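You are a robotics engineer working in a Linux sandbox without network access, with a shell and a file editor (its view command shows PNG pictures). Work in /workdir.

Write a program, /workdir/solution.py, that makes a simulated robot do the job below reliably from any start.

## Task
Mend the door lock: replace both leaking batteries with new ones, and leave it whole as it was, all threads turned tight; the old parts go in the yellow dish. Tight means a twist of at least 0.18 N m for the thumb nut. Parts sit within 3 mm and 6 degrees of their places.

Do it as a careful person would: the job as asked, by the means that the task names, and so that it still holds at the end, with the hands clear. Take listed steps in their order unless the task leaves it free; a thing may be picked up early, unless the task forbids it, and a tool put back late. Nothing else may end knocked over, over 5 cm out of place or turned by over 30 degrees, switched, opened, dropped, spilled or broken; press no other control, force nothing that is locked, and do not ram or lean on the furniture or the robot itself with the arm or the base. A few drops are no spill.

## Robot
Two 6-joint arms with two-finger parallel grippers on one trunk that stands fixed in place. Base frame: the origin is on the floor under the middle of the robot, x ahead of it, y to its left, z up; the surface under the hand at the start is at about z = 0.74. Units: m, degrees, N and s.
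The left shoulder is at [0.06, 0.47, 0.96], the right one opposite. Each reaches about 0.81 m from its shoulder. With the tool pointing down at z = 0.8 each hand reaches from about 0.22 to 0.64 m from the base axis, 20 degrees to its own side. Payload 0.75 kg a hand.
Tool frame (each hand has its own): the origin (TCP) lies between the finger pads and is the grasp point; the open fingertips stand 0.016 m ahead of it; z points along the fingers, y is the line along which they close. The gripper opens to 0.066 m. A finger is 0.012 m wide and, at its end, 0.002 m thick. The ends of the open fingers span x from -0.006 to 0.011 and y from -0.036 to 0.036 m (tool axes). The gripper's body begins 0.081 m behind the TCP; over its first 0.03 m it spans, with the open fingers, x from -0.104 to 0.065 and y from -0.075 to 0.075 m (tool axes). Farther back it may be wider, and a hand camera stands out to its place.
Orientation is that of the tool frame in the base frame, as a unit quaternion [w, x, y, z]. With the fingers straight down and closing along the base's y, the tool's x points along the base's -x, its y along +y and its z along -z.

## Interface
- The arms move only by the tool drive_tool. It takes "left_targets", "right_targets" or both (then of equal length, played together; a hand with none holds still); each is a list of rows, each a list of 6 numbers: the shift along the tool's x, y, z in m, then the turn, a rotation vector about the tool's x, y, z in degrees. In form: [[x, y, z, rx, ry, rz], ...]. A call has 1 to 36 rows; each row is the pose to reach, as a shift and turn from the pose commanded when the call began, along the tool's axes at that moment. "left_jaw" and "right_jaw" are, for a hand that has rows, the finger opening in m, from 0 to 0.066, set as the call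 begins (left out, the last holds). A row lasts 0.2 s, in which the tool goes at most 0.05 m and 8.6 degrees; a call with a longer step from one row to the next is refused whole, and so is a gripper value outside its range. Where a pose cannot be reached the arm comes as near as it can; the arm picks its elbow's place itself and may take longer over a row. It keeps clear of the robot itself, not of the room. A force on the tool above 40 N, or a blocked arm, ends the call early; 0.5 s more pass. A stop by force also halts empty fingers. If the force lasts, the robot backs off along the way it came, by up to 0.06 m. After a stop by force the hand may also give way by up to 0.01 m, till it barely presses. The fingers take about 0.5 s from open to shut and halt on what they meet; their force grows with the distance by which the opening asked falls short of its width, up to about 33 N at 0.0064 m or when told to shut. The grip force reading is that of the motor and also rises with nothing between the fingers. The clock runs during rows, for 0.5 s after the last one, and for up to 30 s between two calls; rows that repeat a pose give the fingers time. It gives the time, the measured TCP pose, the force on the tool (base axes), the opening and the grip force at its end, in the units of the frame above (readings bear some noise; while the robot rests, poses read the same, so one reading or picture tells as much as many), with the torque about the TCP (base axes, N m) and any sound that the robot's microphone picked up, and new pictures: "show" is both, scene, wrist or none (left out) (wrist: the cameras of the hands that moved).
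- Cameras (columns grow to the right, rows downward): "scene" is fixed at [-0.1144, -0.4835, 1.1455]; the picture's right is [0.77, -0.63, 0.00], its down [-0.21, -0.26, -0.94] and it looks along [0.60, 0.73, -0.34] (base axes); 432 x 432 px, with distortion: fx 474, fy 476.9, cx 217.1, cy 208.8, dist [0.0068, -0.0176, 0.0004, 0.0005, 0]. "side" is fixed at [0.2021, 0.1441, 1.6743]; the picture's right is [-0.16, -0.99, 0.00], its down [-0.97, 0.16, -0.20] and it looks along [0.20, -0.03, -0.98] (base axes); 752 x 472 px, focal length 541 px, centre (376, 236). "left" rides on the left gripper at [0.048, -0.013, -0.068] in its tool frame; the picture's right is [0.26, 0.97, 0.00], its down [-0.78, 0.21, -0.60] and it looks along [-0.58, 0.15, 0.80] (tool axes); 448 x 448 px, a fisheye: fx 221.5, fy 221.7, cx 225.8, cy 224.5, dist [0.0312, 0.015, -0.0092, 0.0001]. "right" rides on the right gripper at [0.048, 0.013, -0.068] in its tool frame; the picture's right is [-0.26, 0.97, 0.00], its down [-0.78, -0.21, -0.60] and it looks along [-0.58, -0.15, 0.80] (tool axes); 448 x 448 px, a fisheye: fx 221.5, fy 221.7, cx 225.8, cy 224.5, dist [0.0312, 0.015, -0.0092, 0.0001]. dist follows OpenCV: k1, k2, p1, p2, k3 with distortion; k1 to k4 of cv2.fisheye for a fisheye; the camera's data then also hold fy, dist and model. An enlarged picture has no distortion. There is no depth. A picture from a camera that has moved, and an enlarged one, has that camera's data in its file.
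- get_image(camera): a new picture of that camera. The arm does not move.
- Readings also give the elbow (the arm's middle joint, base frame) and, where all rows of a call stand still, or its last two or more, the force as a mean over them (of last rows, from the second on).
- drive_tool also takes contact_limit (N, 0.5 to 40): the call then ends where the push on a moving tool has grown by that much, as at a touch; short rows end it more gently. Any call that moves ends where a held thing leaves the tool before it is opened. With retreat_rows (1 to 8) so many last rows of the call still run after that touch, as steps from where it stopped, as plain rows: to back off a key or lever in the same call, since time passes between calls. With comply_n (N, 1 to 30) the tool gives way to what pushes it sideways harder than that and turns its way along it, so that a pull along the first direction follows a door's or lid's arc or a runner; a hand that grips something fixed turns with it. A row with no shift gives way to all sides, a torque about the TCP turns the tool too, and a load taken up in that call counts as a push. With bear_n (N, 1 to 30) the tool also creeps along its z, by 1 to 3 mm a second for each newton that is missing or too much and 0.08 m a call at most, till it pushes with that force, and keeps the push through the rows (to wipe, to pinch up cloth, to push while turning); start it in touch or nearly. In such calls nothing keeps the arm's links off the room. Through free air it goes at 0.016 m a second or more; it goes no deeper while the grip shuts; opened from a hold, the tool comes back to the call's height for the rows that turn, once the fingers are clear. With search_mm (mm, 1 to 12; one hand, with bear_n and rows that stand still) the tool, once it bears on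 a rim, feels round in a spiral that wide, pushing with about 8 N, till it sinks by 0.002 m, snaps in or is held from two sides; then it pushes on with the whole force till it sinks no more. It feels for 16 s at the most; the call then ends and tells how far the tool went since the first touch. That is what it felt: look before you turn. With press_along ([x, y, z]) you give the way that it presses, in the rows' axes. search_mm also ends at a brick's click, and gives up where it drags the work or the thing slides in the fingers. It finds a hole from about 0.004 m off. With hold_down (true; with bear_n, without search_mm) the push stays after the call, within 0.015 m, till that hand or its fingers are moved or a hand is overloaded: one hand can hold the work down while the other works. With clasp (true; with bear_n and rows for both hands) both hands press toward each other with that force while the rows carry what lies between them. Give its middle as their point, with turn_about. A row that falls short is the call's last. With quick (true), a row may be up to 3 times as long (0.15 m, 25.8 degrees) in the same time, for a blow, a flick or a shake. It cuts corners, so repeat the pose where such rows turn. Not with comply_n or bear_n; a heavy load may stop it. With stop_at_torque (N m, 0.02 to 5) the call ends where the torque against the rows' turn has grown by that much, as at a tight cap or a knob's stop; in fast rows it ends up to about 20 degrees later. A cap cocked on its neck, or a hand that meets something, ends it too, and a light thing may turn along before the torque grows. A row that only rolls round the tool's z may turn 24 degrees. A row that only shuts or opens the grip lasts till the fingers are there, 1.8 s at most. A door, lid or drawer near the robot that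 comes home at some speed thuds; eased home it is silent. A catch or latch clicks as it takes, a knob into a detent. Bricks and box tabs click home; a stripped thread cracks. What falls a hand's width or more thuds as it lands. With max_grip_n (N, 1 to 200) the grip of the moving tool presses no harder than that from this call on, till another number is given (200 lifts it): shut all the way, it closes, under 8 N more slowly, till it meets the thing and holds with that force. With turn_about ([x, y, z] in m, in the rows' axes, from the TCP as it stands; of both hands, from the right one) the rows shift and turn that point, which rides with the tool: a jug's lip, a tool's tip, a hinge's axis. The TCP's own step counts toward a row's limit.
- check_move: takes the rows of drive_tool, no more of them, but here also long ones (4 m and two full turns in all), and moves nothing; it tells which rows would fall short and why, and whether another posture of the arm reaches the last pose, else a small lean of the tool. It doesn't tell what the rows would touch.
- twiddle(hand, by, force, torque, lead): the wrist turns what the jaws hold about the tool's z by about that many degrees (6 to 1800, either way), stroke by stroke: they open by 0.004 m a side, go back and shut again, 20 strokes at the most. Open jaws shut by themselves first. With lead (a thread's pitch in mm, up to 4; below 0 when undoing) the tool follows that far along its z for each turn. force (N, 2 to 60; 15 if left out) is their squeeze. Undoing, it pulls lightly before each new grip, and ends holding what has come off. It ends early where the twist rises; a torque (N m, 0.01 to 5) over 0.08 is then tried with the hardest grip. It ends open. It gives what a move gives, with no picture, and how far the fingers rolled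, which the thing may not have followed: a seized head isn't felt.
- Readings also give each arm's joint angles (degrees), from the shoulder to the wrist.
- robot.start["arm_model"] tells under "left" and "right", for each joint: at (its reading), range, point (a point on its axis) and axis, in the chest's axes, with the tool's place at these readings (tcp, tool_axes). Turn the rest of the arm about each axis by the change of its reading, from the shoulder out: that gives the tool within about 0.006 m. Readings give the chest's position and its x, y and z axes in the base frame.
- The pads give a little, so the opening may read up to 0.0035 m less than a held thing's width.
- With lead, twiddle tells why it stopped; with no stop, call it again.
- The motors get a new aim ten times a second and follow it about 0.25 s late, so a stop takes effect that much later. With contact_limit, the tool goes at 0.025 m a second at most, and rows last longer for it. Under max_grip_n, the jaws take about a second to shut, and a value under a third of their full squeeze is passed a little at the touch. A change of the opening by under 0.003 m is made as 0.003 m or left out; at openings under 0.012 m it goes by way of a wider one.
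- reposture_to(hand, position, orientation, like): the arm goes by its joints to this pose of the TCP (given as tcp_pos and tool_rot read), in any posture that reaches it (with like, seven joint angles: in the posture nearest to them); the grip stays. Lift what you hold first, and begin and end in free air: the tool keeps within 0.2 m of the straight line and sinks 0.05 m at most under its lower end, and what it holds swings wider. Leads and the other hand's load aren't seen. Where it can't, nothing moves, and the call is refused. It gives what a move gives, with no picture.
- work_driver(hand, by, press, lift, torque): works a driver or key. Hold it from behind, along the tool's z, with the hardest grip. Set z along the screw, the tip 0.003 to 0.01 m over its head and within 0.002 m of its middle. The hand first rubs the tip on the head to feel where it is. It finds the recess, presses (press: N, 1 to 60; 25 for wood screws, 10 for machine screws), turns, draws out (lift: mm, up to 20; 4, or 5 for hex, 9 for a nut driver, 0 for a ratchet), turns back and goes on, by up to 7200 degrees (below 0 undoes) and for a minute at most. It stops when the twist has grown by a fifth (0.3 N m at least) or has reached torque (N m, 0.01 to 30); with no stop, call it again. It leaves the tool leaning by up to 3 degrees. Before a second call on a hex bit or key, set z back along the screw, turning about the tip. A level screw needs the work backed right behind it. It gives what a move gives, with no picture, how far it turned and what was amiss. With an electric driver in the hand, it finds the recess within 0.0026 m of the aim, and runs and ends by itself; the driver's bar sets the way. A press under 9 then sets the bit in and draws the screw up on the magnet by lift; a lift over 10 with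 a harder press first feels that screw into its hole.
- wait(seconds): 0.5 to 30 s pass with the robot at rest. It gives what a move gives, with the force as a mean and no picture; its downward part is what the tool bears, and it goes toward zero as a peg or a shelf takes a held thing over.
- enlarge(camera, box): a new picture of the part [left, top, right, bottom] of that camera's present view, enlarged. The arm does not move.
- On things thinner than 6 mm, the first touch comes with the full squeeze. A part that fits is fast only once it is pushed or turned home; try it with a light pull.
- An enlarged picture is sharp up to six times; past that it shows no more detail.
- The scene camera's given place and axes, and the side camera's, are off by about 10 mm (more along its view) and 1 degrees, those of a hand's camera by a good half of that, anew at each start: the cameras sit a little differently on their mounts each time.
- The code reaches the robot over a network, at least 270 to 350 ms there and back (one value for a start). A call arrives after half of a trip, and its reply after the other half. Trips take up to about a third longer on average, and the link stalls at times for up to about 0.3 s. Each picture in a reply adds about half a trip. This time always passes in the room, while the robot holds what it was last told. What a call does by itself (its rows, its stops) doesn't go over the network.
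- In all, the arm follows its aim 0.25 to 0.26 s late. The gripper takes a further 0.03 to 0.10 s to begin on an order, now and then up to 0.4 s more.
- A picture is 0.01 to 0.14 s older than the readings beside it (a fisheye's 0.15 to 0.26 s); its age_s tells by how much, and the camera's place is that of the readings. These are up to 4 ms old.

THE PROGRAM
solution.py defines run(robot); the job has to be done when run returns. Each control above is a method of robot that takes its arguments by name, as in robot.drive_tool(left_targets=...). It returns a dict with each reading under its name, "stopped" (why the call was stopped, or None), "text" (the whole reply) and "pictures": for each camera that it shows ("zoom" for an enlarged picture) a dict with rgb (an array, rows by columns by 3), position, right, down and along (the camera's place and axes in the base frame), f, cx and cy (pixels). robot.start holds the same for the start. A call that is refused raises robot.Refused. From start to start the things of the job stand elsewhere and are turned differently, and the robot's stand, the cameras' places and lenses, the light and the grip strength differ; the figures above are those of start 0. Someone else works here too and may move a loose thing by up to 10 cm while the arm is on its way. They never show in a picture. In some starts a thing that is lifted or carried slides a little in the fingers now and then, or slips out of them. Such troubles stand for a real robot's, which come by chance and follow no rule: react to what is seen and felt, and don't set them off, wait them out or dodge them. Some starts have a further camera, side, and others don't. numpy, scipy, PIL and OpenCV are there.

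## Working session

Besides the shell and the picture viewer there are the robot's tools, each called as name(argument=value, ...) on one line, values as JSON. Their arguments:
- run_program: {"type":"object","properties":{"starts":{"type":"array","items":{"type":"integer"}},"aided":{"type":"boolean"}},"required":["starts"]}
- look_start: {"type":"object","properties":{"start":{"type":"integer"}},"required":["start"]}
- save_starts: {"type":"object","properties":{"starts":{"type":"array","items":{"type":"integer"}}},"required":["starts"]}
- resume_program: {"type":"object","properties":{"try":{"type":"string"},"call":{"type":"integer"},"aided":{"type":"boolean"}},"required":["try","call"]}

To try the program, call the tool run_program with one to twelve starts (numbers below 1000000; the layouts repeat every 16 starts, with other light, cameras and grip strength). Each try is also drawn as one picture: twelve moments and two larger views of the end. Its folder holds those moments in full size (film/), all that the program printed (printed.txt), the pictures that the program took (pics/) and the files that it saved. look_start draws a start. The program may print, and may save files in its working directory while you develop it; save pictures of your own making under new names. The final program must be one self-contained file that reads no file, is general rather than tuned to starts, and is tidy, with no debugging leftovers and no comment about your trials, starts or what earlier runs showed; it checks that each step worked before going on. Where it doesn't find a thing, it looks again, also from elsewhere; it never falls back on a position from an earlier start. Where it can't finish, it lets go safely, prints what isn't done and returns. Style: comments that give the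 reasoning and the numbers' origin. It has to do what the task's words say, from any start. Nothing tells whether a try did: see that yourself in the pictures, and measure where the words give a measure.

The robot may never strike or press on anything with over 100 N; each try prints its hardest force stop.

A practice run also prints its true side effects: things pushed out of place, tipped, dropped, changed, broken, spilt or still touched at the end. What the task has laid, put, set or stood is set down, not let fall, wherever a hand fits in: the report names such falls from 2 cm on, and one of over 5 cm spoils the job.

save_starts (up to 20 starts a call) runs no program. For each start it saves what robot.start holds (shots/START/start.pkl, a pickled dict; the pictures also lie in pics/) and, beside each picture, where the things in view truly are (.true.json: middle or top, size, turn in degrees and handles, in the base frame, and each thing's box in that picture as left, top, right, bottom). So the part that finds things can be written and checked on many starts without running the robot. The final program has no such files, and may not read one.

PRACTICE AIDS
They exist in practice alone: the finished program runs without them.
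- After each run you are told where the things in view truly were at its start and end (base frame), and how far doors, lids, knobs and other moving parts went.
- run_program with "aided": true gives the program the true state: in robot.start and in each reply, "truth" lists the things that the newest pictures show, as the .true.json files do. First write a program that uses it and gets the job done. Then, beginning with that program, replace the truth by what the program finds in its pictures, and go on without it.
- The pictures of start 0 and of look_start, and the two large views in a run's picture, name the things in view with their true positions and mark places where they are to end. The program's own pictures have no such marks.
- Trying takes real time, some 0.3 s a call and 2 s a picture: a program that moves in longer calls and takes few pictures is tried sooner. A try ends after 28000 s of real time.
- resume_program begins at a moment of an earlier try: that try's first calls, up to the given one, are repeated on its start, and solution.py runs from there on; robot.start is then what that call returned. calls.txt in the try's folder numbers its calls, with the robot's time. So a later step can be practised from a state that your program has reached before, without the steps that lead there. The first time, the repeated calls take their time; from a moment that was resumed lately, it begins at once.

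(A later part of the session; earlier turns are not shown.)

View /workdir/m.png

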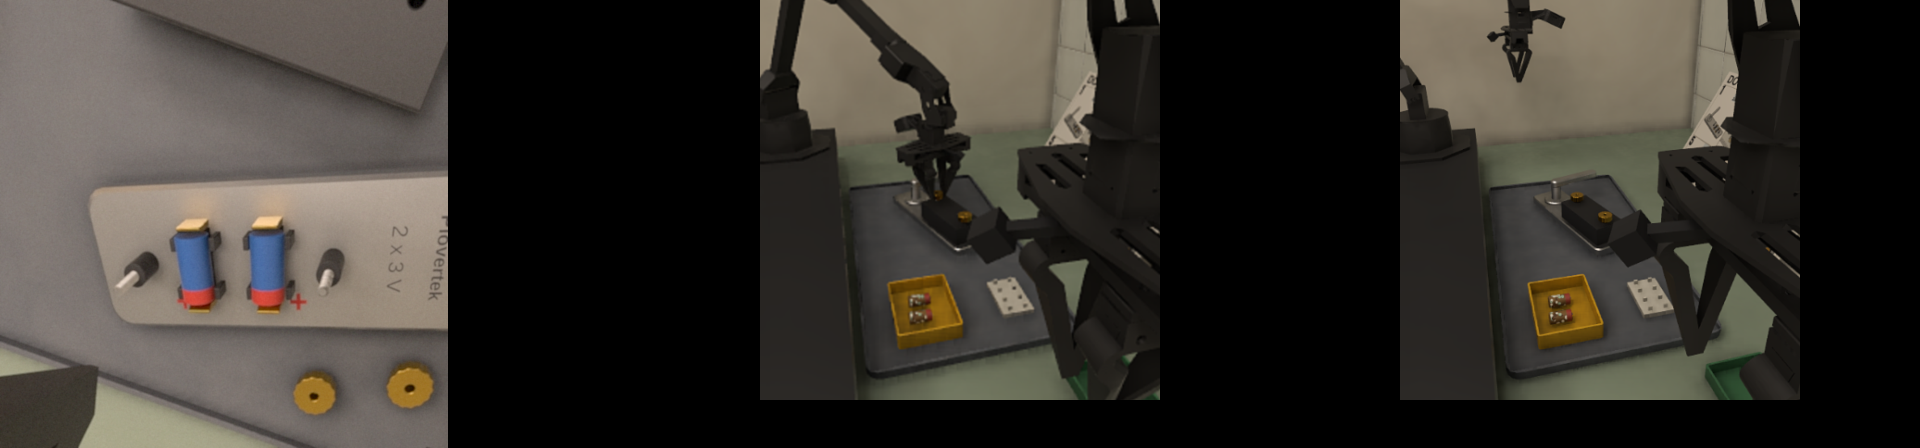

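```bash
cd /workdir; ls; ls runs | tail -8; cat mk2.sh; wc -l fin/*.py; grep -n "least" fin/*.py
```

```text
__pycache__
a1.py
a10.py
a11.py
a12.py
a13.py
a14.py
a15.py
a2.py
a3.py
a4.py
a5.py
a6.py
a7.py
a8.py
a9.py
b1.py
b2.py
b3.py
b4.py
b5.py
b6.py
c1.pkl
c1.py
c2.py
c3.py
c4.py
c5.py
c6.py
c7.py
c8.py
cal1.pkl
d1.py
d2.py
d3.py
dev
dev_028
dev_old
dev_old2
dev_old3
dev_old4
e1.py
e2.py
e3.py
e4.py
ed.py
fe.py
fin
fin_029
fin_036
fin_042
fin_044
final.py
fing.pkl
fing2.pkl
g1.py
g2.py
g3.py
g4.py
g5.py
h1.py
h2.py
h3.py
h4.py
h5.py
h6.py
h7.py
h8.py
h9.py
i1.py
i10.py
i2.py
i3.py
i4.py
i5.py
i6.py
i7.py
i8.py
i9.py
lib.py
m.png
m1.png
m2.png
m_scene.png
map.py
mk.sh
mk2.sh
mm.py
mounts.pkl
o1.txt
o2.txt
off.py
p1.py
p2.py
p3.py
p4.py
pics
prof
runs
shots
show.py
solution.py
start0
studs.pkl
t1.py
t2.py
tools.py
undefined.py
x
x1.py
046_start77
046_start78
046_start79
046_start80
046_start81
046_start82
046_start83
046_start84
#!/bin/bash
# mk2.sh clean | dev [extra.py ...]
cd /workdir; cat fin/[a-f]_*.py > final.py
if [ "$1" = clean ]; then cp final.py solution.py; else shift; cat final.py fin/hooks2.py "$@" > solution.py; fi
python3 -m py_compile solution.py; awk 'length>120{print FILENAME": "FNR": "length}' fin/[a-f]_*.py
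   428 fin/a_head.py
   305 fin/b_vision.py
   234 fin/c_things.py
   208 fin/d_scene.py
   281 fin/e_hands.py
   610 fin/f_job.py
   137 fin/hooks2.py
  2203 total
fin/a_head.py:120:    """Of (cost, option) pairs the option whose cost and surcharge add up to the least, or None if none is under the
fin/a_head.py:363:        """A level shift of the TCP made by the two wrist joints alone. They have the least play, and the hand is so
fin/c_things.py:187:def colour_search(shots, kind, floor, least):
fin/c_things.py:206:    def share(turn, colour, x, y, half_x, half_y, least_seen):
fin/c_things.py:211:        return hit / np.maximum(seen, least_seen)
fin/c_things.py:227:    while best.max() > least:
fin/c_things.py:230:        # The next place lies at least 0.8 widths away, which a twin that touches this one still does.
fin/d_scene.py:132:    def measure(self, shot, thing, least=0.5):
fin/d_scene.py:135:        if found.share < least or surprise @ np.linalg.solve(S, surprise) > 60:
fin/d_scene.py:148:    def track(self, shot, thing, doubts, least=0.5):
fin/d_scene.py:153:            if self.measure(shot, thing, least):
fin/d_scene.py:166:    def identify(self, shot, thing, places, doubt, holder=None, least=0.5):
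fin/d_scene.py:173:        if not self.measure(shot, thing, least):
fin/f_job.py:88:    def candidates(self, shots, thing, least, floor):
fin/f_job.py:93:        for place in colour_search(shots, thing.kind, floor, least):
fin/f_job.py:110:        found = self.identify(shot, thing, [place], spread(8, 12 if raised else 4, 8, 12), least=0.6)
fin/f_job.py:125:        # The least score of each thing's colours: small things blur more, and so score less.
fin/f_job.py:131:            for thing, least in wanted:
fin/f_job.py:133:                    self.discover(shots, thing, least)
fin/f_job.py:138:    def discover(self, shots, thing, least):
fin/f_job.py:142:        for place in self.candidates(shots if large else [shot], thing, least, floor):
fin/f_job.py:197:        return (self.identify(shot, thing, [lying], doubt, least=0.75)
fin/f_job.py:198:                or self.identify(shot, thing, around, doubt, least=0.6))
fin/hooks2.py:112:def colour_search(shots,kind,floor,least):
fin/hooks2.py:113:    r=_colour_search(shots,kind,floor,least)
```

```bash
cd /workdir; cat fin/d_scene.py; cat fin/f_job.py
```

```text
# ---------------------------------------------------------------------------------------------------------------------
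# What is known of the scene
# ---------------------------------------------------------------------------------------------------------------------

def spread(xy, z, tilt, yaw):
    """The standard deviations of a place, given in mm and degrees."""
    return np.array([xy * MM, xy * MM, z * MM, tilt, tilt, yaw])


class Thing:
    """A thing, and its place (None while unknown) in the frame of its holder: an Arm, another Thing, or the base."""

    def __init__(self, kind):
        self.kind, self.place, self.holder = kind, None, None

    @property
    def known(self):
        return self.place is not None and (not isinstance(self.holder, Thing) or self.holder.known)

    @property
    def world(self):
        if isinstance(self.holder, Arm):
            return self.holder.tool @ self.place
        return self.place if self.holder is None else self.holder.world @ self.place

    @property
    def centre(self):
        return self.world[:3, 3]

    def covers(self, point):
        return self.known and (np.abs(apply(inv(self.world), point)[:2]) < self.kind.half[:2]).all()

    def extent(self, margin):
        return apply(self.world, block(np.array(self.kind.half) + margin))


class Shot:
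    """A hand camera's picture with the readings that it was taken at, so that it gains from later calibration."""

    def __init__(self, arm, view):
        self.arm, self.view, self.q, self.width = arm, view, arm.q, arm.width

    @property
    def camera(self):
        return self.arm.tool_at(self.q) @ self.arm.mount

    def colours(self, points):
        """The colours at points of the base frame, and which of them are well seen: not behind the fingers, and from
        over 37 degrees above the level, as at a flatter slant tall things smear over their neighbours."""
        mount, camera = self.arm.mount, self.camera
        P = apply(inv(camera), points)
        hidden = fingers(self.width).hides(apply(mount, P).reshape(-1, 3), mount[:3, 3], 2 * MM).reshape(P.shape[:-1])
        steep = unit(camera[:3, 3] - points)[..., 2] > 0.6
        return self.view.sample(self.view.project(P)), self.view.shows(P) & steep & ~hidden


class Scene:
    """One Kalman filter over each arm's joint offsets and camera mount (12 numbers) and each thing's place (6).

    The fixed cameras are left out: they are a centimetre off, and not always both there."""

    def __init__(self, robot):
        self.robot = robot
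        self.arms = Arm(robot, "left"), Arm(robot, "right")
        self.slots, self.P, self.last_look = {}, np.zeros((0, 0)), {}
        self.missing = []  # things that have to be looked for before the work goes on
        for arm in self.arms:
            self.uncalibrate(arm)

    def uncalibrate(self, arm):
        """The hands lie 2 to 6 degrees but only millimetres off, which puts most of it in the wrist. A hand's camera
        sits a good half of 10 mm and of 1 degree off, and more along its view."""
        arm.offsets, arm.mount = np.zeros(6), MOUNTS[arm.side]
        self.reset(arm, np.r_[1.0, 1.0, 1.0, 2.5, 2.5, 2.5, spread(5, 10, 0.5, 0.5)])

    @property
    def things(self):
        return [key for key in self.slots if isinstance(key, Thing) and key.known]

    def reset(self, key, doubt):
        """Forget all about an arm or a thing but its value, which has this doubt."""
        if key not in self.slots:
            self.slots[key] = len(self.P) + np.arange(len(doubt))
            self.P = block_diag(self.P, np.eye(len(doubt)))
        self.P[self.slots[key]] = self.P[:, self.slots[key]] = 0
        self.loosen(key, doubt)

    def loosen(self, key, doubt):
        """Add doubt; that of a thing is given along its holder's axes."""
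        i, root = self.slots[key][:len(doubt)], np.diag(doubt)
        if isinstance(key, Thing):
            root = np.kron(np.eye(2), key.place[:3, :3].T) @ root
        self.P[np.ix_(i, i)] += root @ root.T

    def put(self, thing, place, doubt, holder=None):
        thing.place, thing.holder = place, holder
        self.reset(thing, doubt)

    @staticmethod
    def relative(arm, thing, x):
        """The thing's place in the camera's frame, after changes x of joint offsets, mount and place."""
        base = np.eye(4) if thing.holder is arm else inv(arm.tool_at(arm.q + x[:6])) @ thing.world @ inv(thing.place)
        return inv(nudge(arm.mount, x[6:12])) @ base @ nudge(thing.place, x[12:])

    def shapes(self, arm, thing):
        """The thing's shape with the parts on it, and in the camera's frame all else that may hide it. Of the parts,
        only the nuts lend their edges, as only they are centred by their studs."""
        own, others = Shape().add(thing.kind.shape), Shape()
        if thing.kind.name != "fingers":
            others.add(fingers(arm.width), inv(arm.mount), False)
        for other in self.things:
            if other.holder is thing:
                own.add(other.kind.shape, other.place, other.kind is NUT and other not in self.missing)
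            elif other is not thing:
                others.add(other.kind.shape, inv(arm.camera) @ other.world, False)
        return own, others

    def match(self, shot, thing):
        """Fit the thing within what the filter expects. Gives the fit, its surprise, the surprise's expected
        covariance, and the gain that turns a surprise into changes of the state."""
        arm = shot.arm
        guess = self.relative(arm, thing, np.zeros(18))
        H = np.array([gap(guess, self.relative(arm, thing, 1e-5 * e)) / 1e-5 for e in np.eye(18)]).T
        i = np.r_[self.slots[arm], self.slots[thing]]
        # What no state explains: the readings' rounding, which does not enter for a thing in the hand.
        scatter = spread(0.03, 0.03, 0.03, 0.03) if thing.holder is arm else spread(0.15, 0.3, 0.15, 0.07)
        S = H @ self.P[np.ix_(i, i)] @ H.T + np.diag(scatter ** 2)
        found = search(shot.view, *self.shapes(arm, thing), guess, S)
        found = found._replace(share=found.share / thing.kind.crisp)
        return found, gap(guess, found.place), S, self.P[:, i] @ H.T @ inv(S)

    def measure(self, shot, thing, least=0.5):
        """Take in a fit of the thing, if it has this share and lies within eight deviations. Tells whether it did."""
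        found, surprise, S, gain = self.match(shot, thing)
        if found.share < least or surprise @ np.linalg.solve(S, surprise) > 60:
            return False
        # The fit has already weighed the picture against S, so its surprise is taken over whole.
        x = gain @ surprise
        self.P -= gain @ (S - inv(inv(S) + found.information)) @ gain.T
        self.P = (self.P + self.P.T) / 2
        for key, i in self.slots.items():
            if isinstance(key, Arm):
                key.offsets, key.mount = key.offsets + x[i[:6]], nudge(key.mount, x[i[6:]])
            elif key.place is not None:
                key.place = nudge(key.place, x[i])
        return True

    def track(self, shot, thing, doubts, least=0.5):
        """Measure a thing that may have moved, with the smallest of these doubts that finds it."""
        known = self.P.copy()
        for doubt in doubts:
            self.loosen(thing, doubt)
            if self.measure(shot, thing, least):
                return True
        self.P = known
        return False

    def probe(self, shot, thing, doubt):
        """The fit and its surprise under more doubt, without taking them in: the way to check a step."""
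        known = self.P.copy()
        self.loosen(thing, doubt)
        found, surprise, *_ = self.match(shot, thing)
        self.P = known
        return found, surprise

    def identify(self, shot, thing, places, doubt, holder=None, least=0.5):
        """Put the thing at the one of these places where it fits best; if it fits at none, it is unknown."""
        def share(place):
            self.put(thing, place, doubt, holder)
            return self.match(shot, thing)[0].share

        self.put(thing, max(places, key=share) if len(places) > 1 else places[0], doubt, holder)
        if not self.measure(shot, thing, least):
            thing.place = None
        return thing.place is not None

    def picture(self, arm, points=None):
        """A picture from the arm's camera, enlarged round these points if any are given."""
        # The arm's errors change with its posture, so they grow doubtful with the way since the last look.
        moved = norm(arm.q[:3] - self.last_look.get(arm, arm.q)[:3])
        self.loosen(arm, np.array([1, 1, 1, 3, 3, 3]) * (0.005 + 0.002 * moved))
        self.last_look[arm] = arm.q
        if points is None:
            return Shot(arm, View(self.robot.get_image(camera=arm.side)["pictures"][arm.side]))
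        lens = View(self.robot.start["pictures"][arm.side])
        pixels = lens.project(apply(inv(arm.camera), points))
        # A box of under 80 px would be enlarged past the sharp six times, and one of over 270 px gains too little.
        half = np.clip(np.ptp(pixels, axis=0).max() / 2, 40, 135)
        middle = np.clip((pixels.min(0) + pixels.max(0)) / 2, half, lens.size - 1 - half)
        box = [int(v) for v in np.r_[middle - half, middle + half]]
        return Shot(arm, View(self.robot.enlarge(camera=arm.side, box=box)["pictures"]["zoom"]))

    def find_mount(self, arm):
        """Place the camera against the fingertips: roughly in the plain picture, where its errors come to few pixels,
        then in two enlarged ones. The known openings give the scale."""
        for opening, enlarged in ((OPEN, False), (0.05, True), (0.02, True)):
            arm.jaws(opening)
            tips = Thing(Kind("fingers", fingers(arm.width)))
            around = apply(arm.tool, block((0.017, opening / 2 + 0.02, 0), (PAD, 0, TIP)))
            shot = self.picture(arm, around if enlarged else None)
            seen = self.identify(shot, tips, [np.eye(4)], spread(0.05, 0.05, 0.05, 0.05), arm, 0.7)
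            tips.place = None
            if not seen:
                self.uncalibrate(arm)  # the fault may lie with an earlier picture
                return False
        return True


# ---------------------------------------------------------------------------------------------------------------------
# The job
# ---------------------------------------------------------------------------------------------------------------------

# Where to look from: arm, TCP, lean. From this height the five views overlap and take in all the bench in reach.
OUTLOOKS = [(0, (0.36, 0.06, 1.0), 0), (0, (0.38, 0.28, 1.0), 0), (0, (0.50, 0.14, 1.0), 15),
            (1, (0.36, -0.14, 1.0), 0), (1, (0.50, -0.08, 1.0), 15)]

STROKE = 160                  # a stroke runs between -160 and 160, short of the wrist's 180 degrees
RISE = MM * 2 * STROKE / 360  # what a nut rises in a stroke, at a pitch of 1 mm
THREAD = 5.3 * MM             # how far over its seat a nut leaves the thread

# Twists in N m. A nut that runs free reads under SNUG. The task asks for 0.18, and the wrist's friction makes the
# reading up to 0.08 too high, so TIGHT is asked of one reading, and STEADY of a mean of several.
SNUG, TIGHT, STEADY = 0.13, 0.27, 0.24

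# How a part goes on, in heights over its seat.
# clear: where it passes over the studs
# entry: where it first meets them, or the clips
# rest: where it comes to lie (a nut on top of its thread)
# press: how far under that it is aimed, for 2.5 N a mm; a cell has to be pressed into its clips
# slack: how far over rest it still counts as home, within the task's 3 mm
# aside: for a part that hides the lock from the camera, the hand's shift (x, y toward the camera) that shows it
Way = namedtuple("Way", "clear entry rest press slack aside", defaults=(None,))
WAYS = {NUT.name: Way(0.009, 0.009, THREAD, 3 * MM, 1.7 * MM, (-0.02, 0)),
        COVER.name: Way(STUD_TOP, 0.012, 0, 3 * MM, 2 * MM, (0, -0.085)),
        STRAP.name: Way(0.022, 0.022, 0, 3 * MM, 2 * MM),
        FRESH.name: Way(0.036, 0.018, 0, 7 * MM, 2.4 * MM)}


class Job(Hands):
    """The steps of the repair. Each begins from wherever its part is now, so after a setback it is simply run again."""

    def __init__(self, robot):
        super().__init__(robot)
        self.leaflet, self.rest, self.tub = Thing(LEAFLET), Thing(REST), Thing(TUB)
        self.cover, self.strap = Thing(COVER), Thing(STRAP)
        self.nuts, self.old, self.new = ([Thing(kind), Thing(kind)] for kind in (NUT, LEAKING, FRESH))
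        self.started = None      # the nut that has been started on its thread
        self.misses = Counter()  # how often each part has not gone in
        self.seats = {self.cover: shift(z=COVER_TOP / 2), self.strap: shift(z=PILLAR_TOP + 4.5 * MM)}
        for side, nut, old, new in zip((1, -1), self.nuts, self.old, self.new):
            self.seats[nut] = shift(side * STUD_X, 0, COVER_TOP + 7 * MM)
            self.seats[old] = self.seats[new] = shift(-side * BAY_X, 0, CELL_SEAT) @ spin(90)  # red end to the plus

    def nearest_arm(self, thing):
        return min(self.arms, key=lambda arm: arm.distance(thing.centre))

    @property
    def worker(self):
        """The arm that works on the lock. The other one only fetches and takes away what this one cannot reach."""
        return self.nearest_arm(self.lock)

    def seat(self, part, height=0.0):
        """Note the part as sitting on the lock, with the play in mm and degrees that its holes or clips leave it."""
        play = 0.1 if part.kind is NUT else 0.6
        self.put(part, shift(z=height) @ self.seats[part], spread(play, 0.2, 0.2, play), self.lock)

    def off_seat(self, part, place):
        """How a place lies from the part's seat: the distance sideways, and the height."""
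        x, y, z = apply(inv(self.lock.place @ self.seats[part]), place[:3, 3])
        return np.hypot(x, y), z

    def height(self, part):
        return self.off_seat(part, part.world)[1]

    def over_lock(self, point):
        if not self.lock.known:
            return False
        return (np.abs(apply(inv(self.lock.place), point) - PLATE_CENTRE)[:2] < PLATE_HALF[:2] + 0.012).all()

    # Finding ---------------------------------------------------------------------------------------------------------

    def outlook(self, side, point, lean, enlarged=None):
        arm, point = self.arms[side], np.array(point)
        self.stow(self.other(arm))
        self.travel(arm, arm.lean(point, lean) @ shift(*point) @ DOWN, OPEN)
        return self.picture(arm, enlarged)

    def taken(self, shot, thing, point):
        """Whether what shows there is the thing's twin. No two of them come within 14 mm, middle to middle. One
        picture tells distance poorly, so a twin anywhere along the line of sight counts too."""
        sight = unit(point - shot.camera[:3, 3])
        twins = np.array([other.centre - point for other in self.things
                          if other is not thing and other.kind.half == thing.kind.half]).reshape(-1, 3)
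< truncated lines 294-527 >
... start, 0.005)

    def pick(self, thing, detour):
        """Get the thing into a hand, wherever it is. Tells whether it is seen there."""
        if thing.holder is self.lock:
            self.take_off(thing)
        elif not isinstance(thing.holder, Arm):
            grip = self.fetch(thing, detour)
            self.shut_on(thing, grip)
            self.hold(thing, grip)
            if not self.lifts(grip.arm):
                self.lose(thing)
                raise Setback("the %s is caught on something" % thing.kind.name)
            self.go(grip.arm, shift(z=0.012) @ grip.arm.tool)
        self.stow(self.other(thing.holder))
        return self.see_load(thing.holder)

    def park(self, arm, taker):
        """Set the load down on a free spot near by, in the tray if there is room, and within the taker's reach."""
        thing = self.load(arm)
        points = block((0.16, 0.36, 0), (0.39, 0.1, 0), 0.0125)
        points[:, 2] = [self.floor(point) for point in points]
        points = points[points[:, 2] < DISH_Z]
        costs = 10 * norm((points - thing.centre)[:, :2], axis=1) + 3 * (points[:, 2] < TRAY_Z)
        costs += 60 * (taker.distance(points) - 0.55).clip(0)
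        for cell in self.new:  # a hand that leans to take a fresh cell needs 15 cm round it
            if cell.known and cell.holder is None:
                costs += 25 * (0.15 - norm((points - cell.centre)[:, :2], axis=1)).clip(0)
        if thing.kind in CELLS:
            spot = self.choose_spot(arm, points, costs, range(0, 360, 30), (0, 10), 0.012, taker)
        else:
            # Where both arms reach is kept free for passing cells over, and long parts lie square to the tray.
            costs += 15 * (0.72 - self.other(arm).distance(points)).clip(0)
            yaws = list(heading(self.tray.place[:2, 0]) + np.arange(0, 360, 90))
            yaws += [heading(thing.world[:2, 0])] * (thing.kind is NUT)
            spot = self.choose_spot(arm, points, costs, yaws, (0,), 0.012)
        if spot is None:
            raise Trouble("there is no room to put down the " + thing.kind.name)
        self.set_down(arm, spot)

    def lay_aside(self, part):
        if part.holder or self.over_lock(part.centre):
            self.pick(part, self.prefer_worker)
            self.park(part.holder, self.worker)

    def in_dish(self, cell):
        return cell.holder is None and self.dish.covers(cell.centre)

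    def throw_out(self, cell):
        """Lay a leaking cell in the dish. An arm that reaches it only at a stretch would drag the dish, so it puts
        the cell down for the other one; each such round makes it less choosy."""
        for limit in (4, 10, 16, np.inf):
            if self.in_dish(cell):
                break
            self.pick(cell, lambda arm, held: 3 * (arm is not self.nearest_arm(self.dish)))
            arm = cell.holder
            points = apply(self.dish.place, block((0.04, 0.024, 0), (0, 0, -8.5 * MM), 0.008))  # on its floor
            costs = 10 * norm(points - self.dish.centre, axis=1)
            yaws = heading(self.dish.place[:2, 0]) + np.arange(0, 360, 15)
            spot = self.choose_spot(arm, points, costs, yaws, range(0, 26, 5), 0.006, limit=limit)
            if spot:
                self.set_down(arm, spot, self.dish)
            else:
                self.park(arm, self.other(arm))
        if not self.in_dish(cell):
            raise Trouble("the leaking cell cannot be brought into the dish")
        self.put(cell, inv(self.dish.place) @ cell.place, spread(2, 0.5, 1, 5), self.dish)  # it moves with the dish

    # Putting on ------------------------------------------------------------------------------------------------------

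    def seat_pose(self, part, height):
        """The tool's pose at which the part in its fingers is this high over its seat."""
        return self.lock.place @ shift(z=height) @ self.seats[part] @ inv(part.place)

    def sits_well(self, part, arm, held):
        """Whether a part that is held so can be put on. A nut has to be on the tool's axis to be turned. The fingers
        round a cell have to go between the clips, which leave them 2 mm at either side."""
        if arm is not self.worker:
            return False
        if part.kind is NUT:
            return angle(held[:3, 2], -Z) < 4 and abs(held[0, 3]) < 2 * MM
        held = level(held, -Z)
        pad = apply(inv(held), [PAD, 0, TIP - part.kind.bite])
        central = part.kind is not FRESH or abs(pad[0]) < 1.6 * MM and abs(held[1, 0]) < 0.3
        return central and angle(held[:3, 2], -Z) < 8 and arm.reaches(self.lock.place @ self.seats[part] @ inv(held))

    def check_seat_in_hand(self, part):
        if not (self.see_load(part.holder) and self.sits_well(part, part.holder, part.place)):
            raise Setback("the %s has slid in the fingers" % part.kind.name)

    def line_up(self, part):
        """Bring the part to 4 mm over its entry. Part and lock are measured by the same camera from nearly the same
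        posture, so that the arm's errors cancel."""
        arm, way = part.holder, WAYS[part.kind.name]
        if part.kind is NUT:
            # A nut may go on at any angle. With the wrist at 60 degrees, 220 are left to start the thread; after a
            # miss, a quarter turn more shows the stud from another side.
            upright = arm.joints_for(shift(*(self.lock.place @ self.seats[part])[:3, 3]) @ DOWN)
            if upright is None:
                raise Trouble("the stud is out of reach")
            turn = inv(arm.tool_at(np.r_[upright[:5], 60 + 90 * (self.misses[part] % 2)])) @ self.seat_pose(part, 0)
            part.place = part.place @ spin(-heading(turn[:2, 0]))
        aside = shift(*way.aside * np.sign(arm.mount[:2, 3])) if way.aside else np.eye(4)
        self.travel(arm, self.seat_pose(part, way.clear + 0.013) @ aside)
        self.check_seat_in_hand(part)
        self.look_at_lock(arm)
        if part.kind is NUT:
            self.look_at_stud(arm, part)
        arm.settle(self.seat_pose(part, way.clear + 0.012), 1.5 * MM)
        arm.settle(self.seat_pose(part, way.entry + 4 * MM), 0.8 * MM)
        self.check_seat_in_hand(part)
        if not way.aside:
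            self.look_at_lock(arm)
        arm.settle(self.seat_pose(part, way.entry + 4 * MM), 0.5 * MM)

    def push_home(self, part):
        """Go down by 8 mm at a time, which is 20 N if the part is stuck. Where it stalls, the push grows and a part
        that goes over the studs is wiggled. A cell is home when its clips snap or it is down to its seat."""
        arm, way = part.holder, WAYS[part.kind.name]
        stalls, snapped = 0, False
        while stalls < 3:
            before = self.height(part)
            depth = max(before - 8 * MM, way.rest - way.press) - stalls * 2 * MM
            arm.move(self.seat_pose(part, depth), 0.002, free=False)
            stalled = before - self.height(part) < 2 * MM
            if stalled and part.kind is not FRESH and self.height(part) > way.rest + way.slack:
                arm.wiggle((3 + stalls) * MM)
            self.check(arm)
            sideways, height = self.off_seat(part, part.world)
            astray = sideways > 3.5 * MM  # more than a hole's radius: it has slid down beside the stud
            home = height < way.rest + way.slack and not astray
            snapped = snapped or part.kind is FRESH and "snap" in arm.reply["text"]
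            if astray or home and (snapped or part.kind is not FRESH):
                break
            stalls += stalled
        if not (home or snapped):
            self.misses[part] += 1
            self.draw_off(part)
            self.park(arm, arm)  # the same hold would fail in the same way, so it is to be taken anew
            raise Setback("the %s did not go in" % part.kind.name)
        self.seat(part, way.rest)
        if part.kind is NUT:
            self.started = part
            self.turn(arm, -STROKE, rate=12)  # with the push still on, so that the thread catches
        arm.follow([arm.q])  # takes the push off

    def put_on(self, part):
        """A part that the other arm has fetched, or that sits badly in the fingers, is put down and taken anew."""
        def detour(arm, held):
            return 2.5 * (not self.sits_well(part, arm, held)) + (arm is not self.worker)

        for _ in range(4):
            if self.pick(part, detour) and self.sits_well(part, part.holder, part.place):
                self.line_up(part)
                self.push_home(part)
                return
            self.park(part.holder, self.worker)
        raise Trouble("the %s cannot be taken square" % part.kind.name)

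    def tighten(self, nut):
        """Run the nut down: six strokes do it, and twice as many are allowed. While it is still high it is pressed on
        its thread, and for the last two strokes the wrist slows, as a stop takes effect 0.25 s late."""
        arm = self.worker
        for _ in range(12):
            self.regrip(nut, Grip(arm), STROKE)
            height = self.height(nut)
            if height > THREAD - 1.5 * MM:
                arm.move(shift(z=-3 * MM) @ arm.tool, free=False)
            free = self.turn(arm, -STROKE, rate=22 if height > 2 * RISE else 6, stop_at_torque=SNUG)
            arm.follow([arm.q])
            if free:
                nut.place = shift(z=-np.clip(height, 0, RISE)) @ nut.place
            elif self.comes_tight(nut):
                return
        self.started = None
        raise Setback("the thumb nut does not come tight")

    def comes_tight(self, nut):
        """Turn a snug nut tight and measure the twist at rest. On the tool's axis the nut is near the pads' edge and
        would roll off it, so it is taken 2.5 mm nearer their middle. The twist rises by 0.011 N m a degree: slow rows
        keep the overshoot small, and each further step adds 0.03 N m."""
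        arm, twists = self.worker, []
        self.regrip(nut, Grip(arm), STROKE, 2.5 * MM)
        stopped = not self.turn(arm, STROKE - 60, rate=3, stop_at_torque=TIGHT)
        for _ in range(6):
            self.turn(arm, arm.aim[5] - 2.5, rate=1)
            twists.append(-arm.settled_twist())
            if stopped and twists[-1] > TIGHT:
                return True
        return np.mean(twists[2:]) > STEADY

    def install(self, part):
        """Put a part on, let go, and check in a picture that it sits within the task's 3 mm and 6 degrees."""
        arm = self.worker
        if part is self.started and part.holder is self.lock:
            self.fetch(part, lambda other, held: 0 if other is arm else np.inf)
        else:
            self.put_on(part)
        if part.kind is NUT:
            self.tighten(part)
        self.withdraw(arm)
        self.seat(part)
        arm.jaws(OPEN)
        found, off = self.probe(self.look_at_lock(arm), part, spread(0.5, 2, 2, 1))
        if found.share < 0.55 or off[2] > 2.5 * MM or norm(off[3:5]) > 5:
            self.started = None
            self.missing.append(part)
            raise Setback("the %s does not sit in its place" % part.kind.name)

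    # The whole -------------------------------------------------------------------------------------------------------

    def count(self, host, cells, step):
        """See both cells in the lock or the dish at once, as twins look alike and someone else is about. One that is
        not there is searched for, and on the next attempt its step is done again."""
        for cell in cells:
            if cell.holder is not host:
                self.persist(partial(step, cell))
        shot = self.outlook(*(self.outlooks_over(host) + OUTLOOKS)[0], host.extent(0.015))
        self.see(shot, host)
        unseen = [cell for cell in cells if not self.track(shot, cell, 0.3 * DRIFTS)]
        for cell in unseen:
            self.find(cell)
        if any(cell.holder is not host for cell in cells):
            raise Setback("a %s is not where it was put" % cells[0].kind.name)

    def steps(self):
        """The job in its order, each step with the words for it."""
        def each(words, step, parts):
            return [(words % part.kind.name, partial(step, part)) for part in parts]

        return [("find the things on the bench", self.survey),
                *each("take off a %s", self.lay_aside, self.nuts),
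                *each("take off the %s", self.lay_aside, (self.cover, self.strap)),
                *each("put a %s in the dish", self.throw_out, self.old),
                *each("put in a %s", self.install, self.new),
                ("count the fresh cells in the lock", partial(self.count, self.lock, self.new, self.install)),
                *each("put on the %s", self.install, (self.strap, self.cover)),
                *each("put on and tighten a %s", self.install, self.nuts),
                ("count the leaking cells in the dish", partial(self.count, self.dish, self.old, self.throw_out))]

    def recover(self):
        """Get the hands up from among the things, the tallest of which ends at z = 0.81, and find what is missing."""
        for arm in self.arms:
            if arm.tool[2, 3] < 0.85:
                if self.load(arm):
                    self.go(arm, shift(z=0.03) @ arm.tool)
                else:
                    self.withdraw(arm)
        while self.missing:
            self.find(self.missing[0])
            self.missing.pop(0)

    def persist(self, step):
        for attempt in range(8):
            try:
                if attempt or self.missing:
                    self.recover()
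                return step()
            except Setback as setback:
                print("Trying again, as %s." % setback)
        raise Trouble("one step has failed eight times")

    def leave(self, arm):
        """Free the hand and stow it. A load is parked or, failing that, lowered until it touches, and let go there."""
        faults = Trouble, self.robot.Refused
        with suppress(*faults):
            if self.load(arm):
                self.go(arm, shift(z=0.03) @ arm.tool)
                self.park(arm, arm)
        with suppress(*faults):
            if self.load(arm):
                arm.move(shift(z=TRAY_Z + TIP - arm.tool[2, 3]) @ arm.tool, 0.005, contact_limit=12)
                self.load(arm).place = None
            if arm.tool[2, 3] < 0.85:
                self.withdraw(arm)
        with suppress(*faults):
            self.stow(arm)


def run(robot):
    job = Job(robot)
    steps = job.steps()
    try:
        while steps:
            job.persist(steps[0][1])
            steps.pop(0)
        print("Both cells are changed, the old ones lie in the dish, and the lock is closed with its nuts tight.")
    except (Trouble, robot.Refused, np.linalg.LinAlgError) as reason:
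        print("Stopped, as %s. Not done: %s." % (reason, "; ".join(words for words, _ in steps)))
    finally:
        for arm in job.arms:
            job.leave(arm)
```

```bash
cd /workdir; cat fin/hooks2.py; cat g2.py; ls runs/046_start77 | head -30; head -60 runs/046_start77/log.txt
```

```text
# ---- development hooks ----
import pickle, os, sys, time, copyreg
np.set_printoptions(precision=2, suppress=True, linewidth=200)
OUT = open('log.txt', 'w'); FITS=open('fits.pkl','wb')
def log(*a): print(*a, file=OUT, flush=True)
_print=print
def print(*a, **k):
    _print(*a, **k)
    if not k: _print('PRINT', *a, file=OUT, flush=True)
class Spy:
    def __init__(s, robot, n=0):
        s.robot = robot; s.start = robot.start; s.Refused = robot.Refused; s.n = n; s.truth = robot.start.get('truth')
    def __getattr__(s, name):
        def call(**kw):
            s.n += 1
            r = getattr(s.robot, name)(**kw)
            if r.get('truth'): s.truth = r['truth']
            extra = [l for l in r['text'].split('\n') if l and not l.startswith(('left', 'right', 'chest', 'time_s','stops so far','stopped in')) and name != 'enlarge']
            if name in('enlarge','get_image'): extra=[l for l in r['text'].split('\n') if 'heard' in l]; pickle.dump(list(r['pictures'].values())[0],open('raw_%04d.pkl'%s.n,'wb'))
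            if extra or r.get('stopped'): log('   #%d %s:' % (s.n, name), r.get('stopped'), extra)
            return r
        return call
class _P(pickle.Pickler):
    def persistent_id(s,o):
        if isinstance(o,Spy): return ('spy',)
        if isinstance(o,type) and globals().get(o.__name__) is o and o.__module__==__name__: return ('name',o.__name__)
        if type(o).__name__=='Kind':
            if o.name=='fingers': return ('name','NUT')
            for k in ('LOCK','NUT','COVER','STRAP','FRESH','LEAKING','DISH','TRAY','REST','TUB','LEAFLET'):
                if globals()[k] is o: return ('name',k)
    def reducer_override(s,o):
        if type(o).__module__==__name__ and hasattr(o,'__dict__') and not isinstance(o,type): return (copyreg._reconstructor,(type(o),object,None),o.__dict__)
        return NotImplemented
def checkpoint(name, spy, obj):
    with open('ck_%s.pkl' % name, 'wb') as f: _P(f).dump((spy.n, spy.start, obj))
    log('CHECKPOINT', name, 'call', spy.n)
def restore(path, spy):
    class U(pickle.Unpickler):
        def persistent_load(s,p): return spy if p[0]=='spy' else globals()[p[1]]
    spy.n, spy.start, obj = U(open(path,'rb')).load()
    return obj
def report(scene, arm, view, thing, guess, found, S):
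    n=scene.robot.n; g=gap(guess,found.place)
    if not found.count: return
    log('   see #%d %s %-10s share %.2f n %d chi %.0f moved %s %s' % (n, arm.side[0], thing.kind.name, found.share, found.count, g@np.linalg.solve(S,g), np.round(g[:3]*1000,1), np.round(g[3:],1)))
    pickle.dump(dict(n=n,kind=thing.kind.name,held=thing.holder is arm,guess=guess,found=found.place,share=found.share,S=S,width=arm.width,mount=arm.mount,camera=arm.camera,
        parts=[(o.kind.name,o.place) for o in scene.things if o.holder is thing],others=[(o.kind.name,o.world) for o in scene.things if o.holder is not thing and o is not thing]),FITS); FITS.flush()
    im=np.clip((view.image/255.)**.75*255,0,255).astype('u1'); shape,b=scene.shapes(arm,thing)
    for u in Sketch(view,shape,found.place,b).pixels: cv2.circle(im,tuple(np.round(u).astype(int)),0,(0,255,0),-1)
    cv2.putText(im,'%.2f'%found.share,(4,30),0,.5,(255,255,255),1)
    cv2.imwrite('see_%04d_%s.jpg'%(n,thing.kind.name.replace(' ','_')),im[...,::-1],[1,92])
def state(arm, tag, T=None):
    log('%10s' % tag, arm.side[0], '#%d t %.0f' % (arm.robot.n, arm.reply['time_s']), 'p', (arm.tool[:3, 3] * 1000).round(1), '' if T is None else 'err %s rot %s' % (((arm.tool[:3, 3] - T[:3, 3]) * 1000).round(1), rotvec(arm.tool @ inv(T)).round(1)), 'w %.1f' % (arm.width * 1000), 'F', arm.reply[arm.side+'_contact_force'], 'q6 %.0f' % arm.q[5])
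def listing(job):
    for t in job.things: log('   thing', t.kind.name, t.centre * 1000, '%.0f' % heading(t.world[:2, 0]), 'tilt %.1f' % angle(t.world[:3, 2], Z))
    for a in job.arms: log('   offsets', a.offsets, 'mount', a.mount[:3,3]*1000)
def after(cls, name):
    def deco(f):
        old=getattr(cls,name)
        def new(*a,**k):
            r=old(*a,**k); f(r,*a,**k); return r
        new.__name__=name
        setattr(cls,name,new)
    return deco
@after(Scene,'match')
def _(r,s,shot,thing): report(s,shot.arm,shot.view,thing,r[0].place@inv(nudge(np.eye(4),r[1])),r[0],r[2])
@after(Scene,'probe')
def _(r,s,shot,thing,doubt): log('      probe',thing.kind.name,'seated' if thing.holder is s.lock else '','%.2f'%r[0].share,(r[1][:3]*1000).round(1),r[1][3:].round(1),'obj %.0f'%(r[1]@r[0].information@r[1]))
LEARN=open('learn.pkl','wb')
_learn=Arm.learn
def learn(a,miss,way):
    b=a.burden(a.q); pickle.dump(dict(n=a.robot.n,side=a.side,q=a.q,way=way,y=b*(a.band[:,0]+way*a.band[:,1])+miss,miss=miss,b=b,travelled=0,step=getattr(a,'laststep',None)),LEARN); LEARN.flush()
    _learn(a,miss,way)
Arm.learn=learn
_follow=Arm.follow
def follow(a,path,*x,**k):
    p=a.in_rows(a.q,path); a.laststep=np.array([p[-1]-([a.q]+p)[-2],p[-1]-a.q])
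    r=_follow(a,path,*x,**k); a.laststep=None
    return r
Arm.follow=follow
@after(Arm,'trim')
def _(r,a,T,w):
    if sys._getframe(2).f_code.co_name!='settle': state(a,'trim',T)
@after(Arm,'settle')
def _(r,a,T,w): state(a,'settle',T)
@after(Arm,'lower')
def _(r,a,T): state(a,'lower %s'%r,T)
@after(Arm,'move')
def _(r,a,T,step=0,**k):
    if k.get('free') is False: state(a,'push',T)
@after(Arm,'wiggle')
def _(r,a,w): state(a,'WIGGLE')
@after(Arm,'roll')
def _(r,a,to,**k):
    if a.width<0.03: state(a,'turn %s'%r)
@after(Arm,'settled_twist')
def _(r,a): log('      settled twist %.2f'%-r)
@after(Hands,'shut_on')
def _(r,s,t,g): state(g.arm,'shut h%.1f'%(1000*s.height(t)) if t.holder is s.lock else 'shut')
@after(Hands,'lifts')
def _(r,s,a): state(a,'lifts %s'%r)
@after(Job,'find')
def _(r,s,t): log('   FOUND',t.kind.name,t.centre*1000,t.holder and t.holder.kind.name)
_cheapest=cheapest
def cheapest(options,surcharge,limit=np.inf):
    r=_cheapest(options,surcharge,limit)
    log('   cheapest', None if r is None else '%.2f'%(next(c for c,o in options if o is r)+surcharge(r)), [o.side if isinstance(o, Arm) else np.round(o,3).tolist() for o in r or ()])
    return r
_colour_search=colour_search
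def colour_search(shots,kind,floor,least):
    r=_colour_search(shots,kind,floor,least)
    if r: log('   spots',kind.name,[(p[:3,3]*1000).round().tolist()+[round(heading(p[:2,0]))] for p in r[:4]])
    return r
_persist=Job.persist
DEPTH=[0]
def persist(job,step):
    if DEPTH[0]: log('REDO'); return _persist(job,step)
    k=job.k=getattr(job,'k',-2)+1
    if k>=0: checkpoint(k,job.robot,job)
    if k==0: listing(job)
    log('STEP',k,job.steps()[k+1][0])
    DEPTH[0]=1
    try: _persist(job,step)
    finally: DEPTH[0]=0
    if k==13: listing(job); log('DONE')
Job.persist=persist
_run=run
def run(robot):
    spy=Spy(robot)
    if FROM:
        job=restore('/workdir/runs/%s/ck_%d.pkl'%FROM,spy); job.k=FROM[1]-1; job.started=getattr(job,'started',None)
        for words,step in job.steps()[FROM[1]+1:TO+2]: job.persist(step)
        for arm in job.arms: job.leave(arm)
    else: _run(spy)
FROM=None; TO=13
import pickle,glob,sys,numpy as np
exec(open('final.py').read())
np.set_printoptions(precision=2,suppress=True,linewidth=200)
def loadfits(run):
    f=open('runs/%s/fits.pkl'%run,'rb'); out=[]
    try:
        while 1: out.append(pickle.load(f))
    except EOFError: pass
    return out
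if __name__=='__main__':
  for run,ns in (('042_start41',(8,17,41,3)),('042_start55',(8,17,19)),('042_start65',(3,5,8,10))):
    F={d['n']:d for d in loadfits(run) if d['kind']=='fingers'}
    for n in ns:
        if n not in F: continue
        d=F[n]; side='left' if d['mount'][1,3]<0 else 'right'
        view=View(pickle.load(open('runs/%s/raw_%04d.pkl'%(run,n),'rb')))
        guess=inv(MOUNTS[side])
        for sd in ((6,6,.5),(6,12,.5),(6,12,1.5),(8,12,3)):
            H=np.array([gap(guess,inv(nudge(MOUNTS[side],1e-5*e)))/1e-5 for e in np.eye(6)]).T
            S=H@np.diag(spread(sd[0],sd[1],sd[2],sd[2])**2)@H.T
            r=search(view,fingers(d['width']),Shape(),guess,S)
            g=gap(MOUNTS[side],inv(r.place))
            print(run,n,side,sd,'share %.2f'%r.share,g[:3]*1000,g[3:])
calls.txt
ck_0.pkl
ck_1.pkl
ck_10.pkl
ck_11.pkl
ck_12.pkl
ck_13.pkl
ck_2.pkl
ck_3.pkl
ck_4.pkl
ck_5.pkl
ck_6.pkl
ck_7.pkl
ck_8.pkl
ck_9.pkl
film
film.png
fits.pkl
learn.pkl
log.txt
pics
printed.txt
raw_0003.pkl
raw_0005.pkl
raw_0007.pkl
raw_0010.pkl
raw_0012.pkl
raw_0014.pkl
raw_0017.pkl
raw_0019.pkl
STEP -1 find the things on the bench
   see #3 l fingers    share 0.98 n 114 chi 3 moved [-0.7 -5.6  0.4] [ 0.5  0.  -0.6]
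   see #5 l fingers    share 0.99 n 114 chi 4 moved [-0.1  0.3 -0. ] [ 0.2 -0.   0.1]
   see #7 l fingers    share 0.96 n 114 chi 1 moved [-0.   0.1  0.1] [ 0. -0.  0.]
   see #10 r fingers    share 0.95 n 114 chi 2 moved [-1.2  6.  -6.1] [-0.  -0.3 -0.1]
   see #12 r fingers    share 0.97 n 114 chi 6 moved [-0.3  0.3  0.1] [ 0.3 -0.1  0.2]
   see #14 r fingers    share 0.96 n 114 chi 2 moved [-0.1  0.1  0.1] [ 0.1 -0.2  0.1]
   spots tray [[338.0, 132.0, 747.0, 92]]
   see #17 l tray       share 0.68 n 174 chi 0 moved [ 5.4 -2.6 -2.3] [ 0.1 -0.7  1.9]
   spots leaflet [[546.0, 98.0, 740.0, -89]]
   spots lock [[321.0, 149.0, 762.0, 82]]
   see #17 l lock       share 0.77 n 241 chi 2 moved [-0.1 -0.3  1.8] [-0.4  0.1  0.4]
   see #17 l lock       share 0.93 n 247 chi 3 moved [0.3 0.4 2.1] [ 0.5 -0.2  0.4]
   see #17 l lock       share 0.93 n 247 chi 3 moved [0.3 0.4 2.1] [ 0.5 -0.2  0.4]
   spots yellow dish [[286.0, -64.0, 758.0, 95]]
   spots green tub [[406.0, -260.0, 750.0, 84]]
   spots fresh cell [[476.0, 31.0, 754.0, -9]]
   see #17 l fresh cell share 0.88 n 74 chi 1 moved [-0.9  0.2 -1.7] [ 0.1 -8.2  5.9]
   spots fresh cell [[476.0, 31.0, 754.0, -9]]
   see #19 l tray       share 0.61 n 116 chi 3 moved [-2.1  5.4 -1.6] [ 0.1 -0.2 -0.3]
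   spots leaflet [[544.0, 62.0, 740.0, -89]]
   see #19 l lock       share 0.97 n 241 chi 8 moved [-0.2 -0.4 -1.2] [ 0.3 -0.5  0.3]
   spots cell rest [[425.0, -55.0, 754.0, 96]]
   see #19 l fresh cell share 0.87 n 74 chi 2 moved [-1.7 -0.2  4.6] [-0.1 -2.6 -0.8]
   spots fresh cell [[478.0, 31.0, 754.0, -9]]
   see #21 l tray       share 0.62 n 78 chi 3 moved [ 3.3 -4.3 -1.7] [-0.5 -0.3 -0.1]
   spots leaflet [[538.0, 70.0, 740.0, -88]]
   spots cell rest [[428.0, -58.0, 754.0, 110]]
   see #21 l fresh cell share 0.88 n 74 chi 30 moved [-4.8 -0.9  5.3] [ 0.1 -2.5  0.7]
   spots fresh cell [[488.0, 162.0, 754.0, 27], [476.0, 31.0, 754.0, -9]]
   see #21 l fresh cell share 0.95 n 71 chi 1 moved [-1.6 -1.4  0.3] [-0.   5.8  5. ]
   see #24 r tray       share 0.84 n 96 chi 1 moved [ 2.2  9.7 -5.6] [0.5 0.1 1.4]
   spots leaflet [[544.0, 74.0, 740.0, -88]]
   see #24 r lock       share 0.94 n 88 chi 6 moved [ 0.4 -0.8  4.9] [ 0.3  0.  -0. ]
   spots yellow dish [[294.0, -64.0, 758.0, 95]]
   see #24 r yellow dish share 0.99 n 234 chi 0 moved [-1.3  0.7 -0.5] [ 0.   0.1 -0.5]
   spots cell rest [[428.0, -52.0, 754.0, 96]]
   see #24 r cell rest  share 1.00 n 134 chi 0 moved [ 1.  -1.6  0.4] [ 0.  -0.1 -2.4]
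   spots green tub [[422.0, -260.0, 750.0, 92]]
   see #24 r fresh cell share 0.91 n 69 chi 0 moved [0.1 0.2 0.4] [-0.  -0.6  0.2]
   see #24 r fresh cell share 0.92 n 75 chi 10 moved [-2.6  0.6 11.1] [ 0.1 -4.6  0.4]
   see #26 r tray       share 0.73 n 74 chi 3 moved [-0.6 -3.9  0.3] [-0.5 -0.2  0.2]
   spots leaflet [[544.0, 74.0, 740.0, -88]]
   see #26 r cell rest  share 1.00 n 128 chi 28 moved [-1.5  4.1  2.3] [ 0.2  0.3 -0. ]
   spots green tub [[418.0, -260.0, 750.0, 84]]
   see #26 r fresh cell share 0.93 n 74 chi 4 moved [-0.9 -0.2 -0.7] [ 0.  -0.8  0.3]
   see #26 r fresh cell share 0.95 n 74 chi 0 moved [-0.1  0.1 -0.1] [-0.   0.4  0.1]
CHECKPOINT 0 call 26
   thing thumb nut [315.58  97.74 803.47] -96 tilt 0.1
   thing thumb nut [326.79 197.11 803.27] -96 tilt 0.1
   thing cover [321.22 147.37 779.37] -96 tilt 0.1
   thing strap [321.21 147.39 787.87] -96 tilt 0.1
   thing leaking cell [323.36 166.24 773.33] -6 tilt 0.1
   thing leaking cell [319.1  128.48 773.41] -6 tilt 0.1
   thing tray [341.96 131.31 745.45] 94 tilt 0.2
   thing leaflet [544.    73.71 740.  ] -88 tilt 0.0
   thing lock [321.24 147.33 762.37] -96 tilt 0.1
   thing fresh cell [474.62  33.41 761.29] -2 tilt 14.9
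   thing fresh cell [484.55 158.55 764.11] 32 tilt 1.9
   thing yellow dish [291.9  -66.09 758.3 ] 94 tilt 0.0
```

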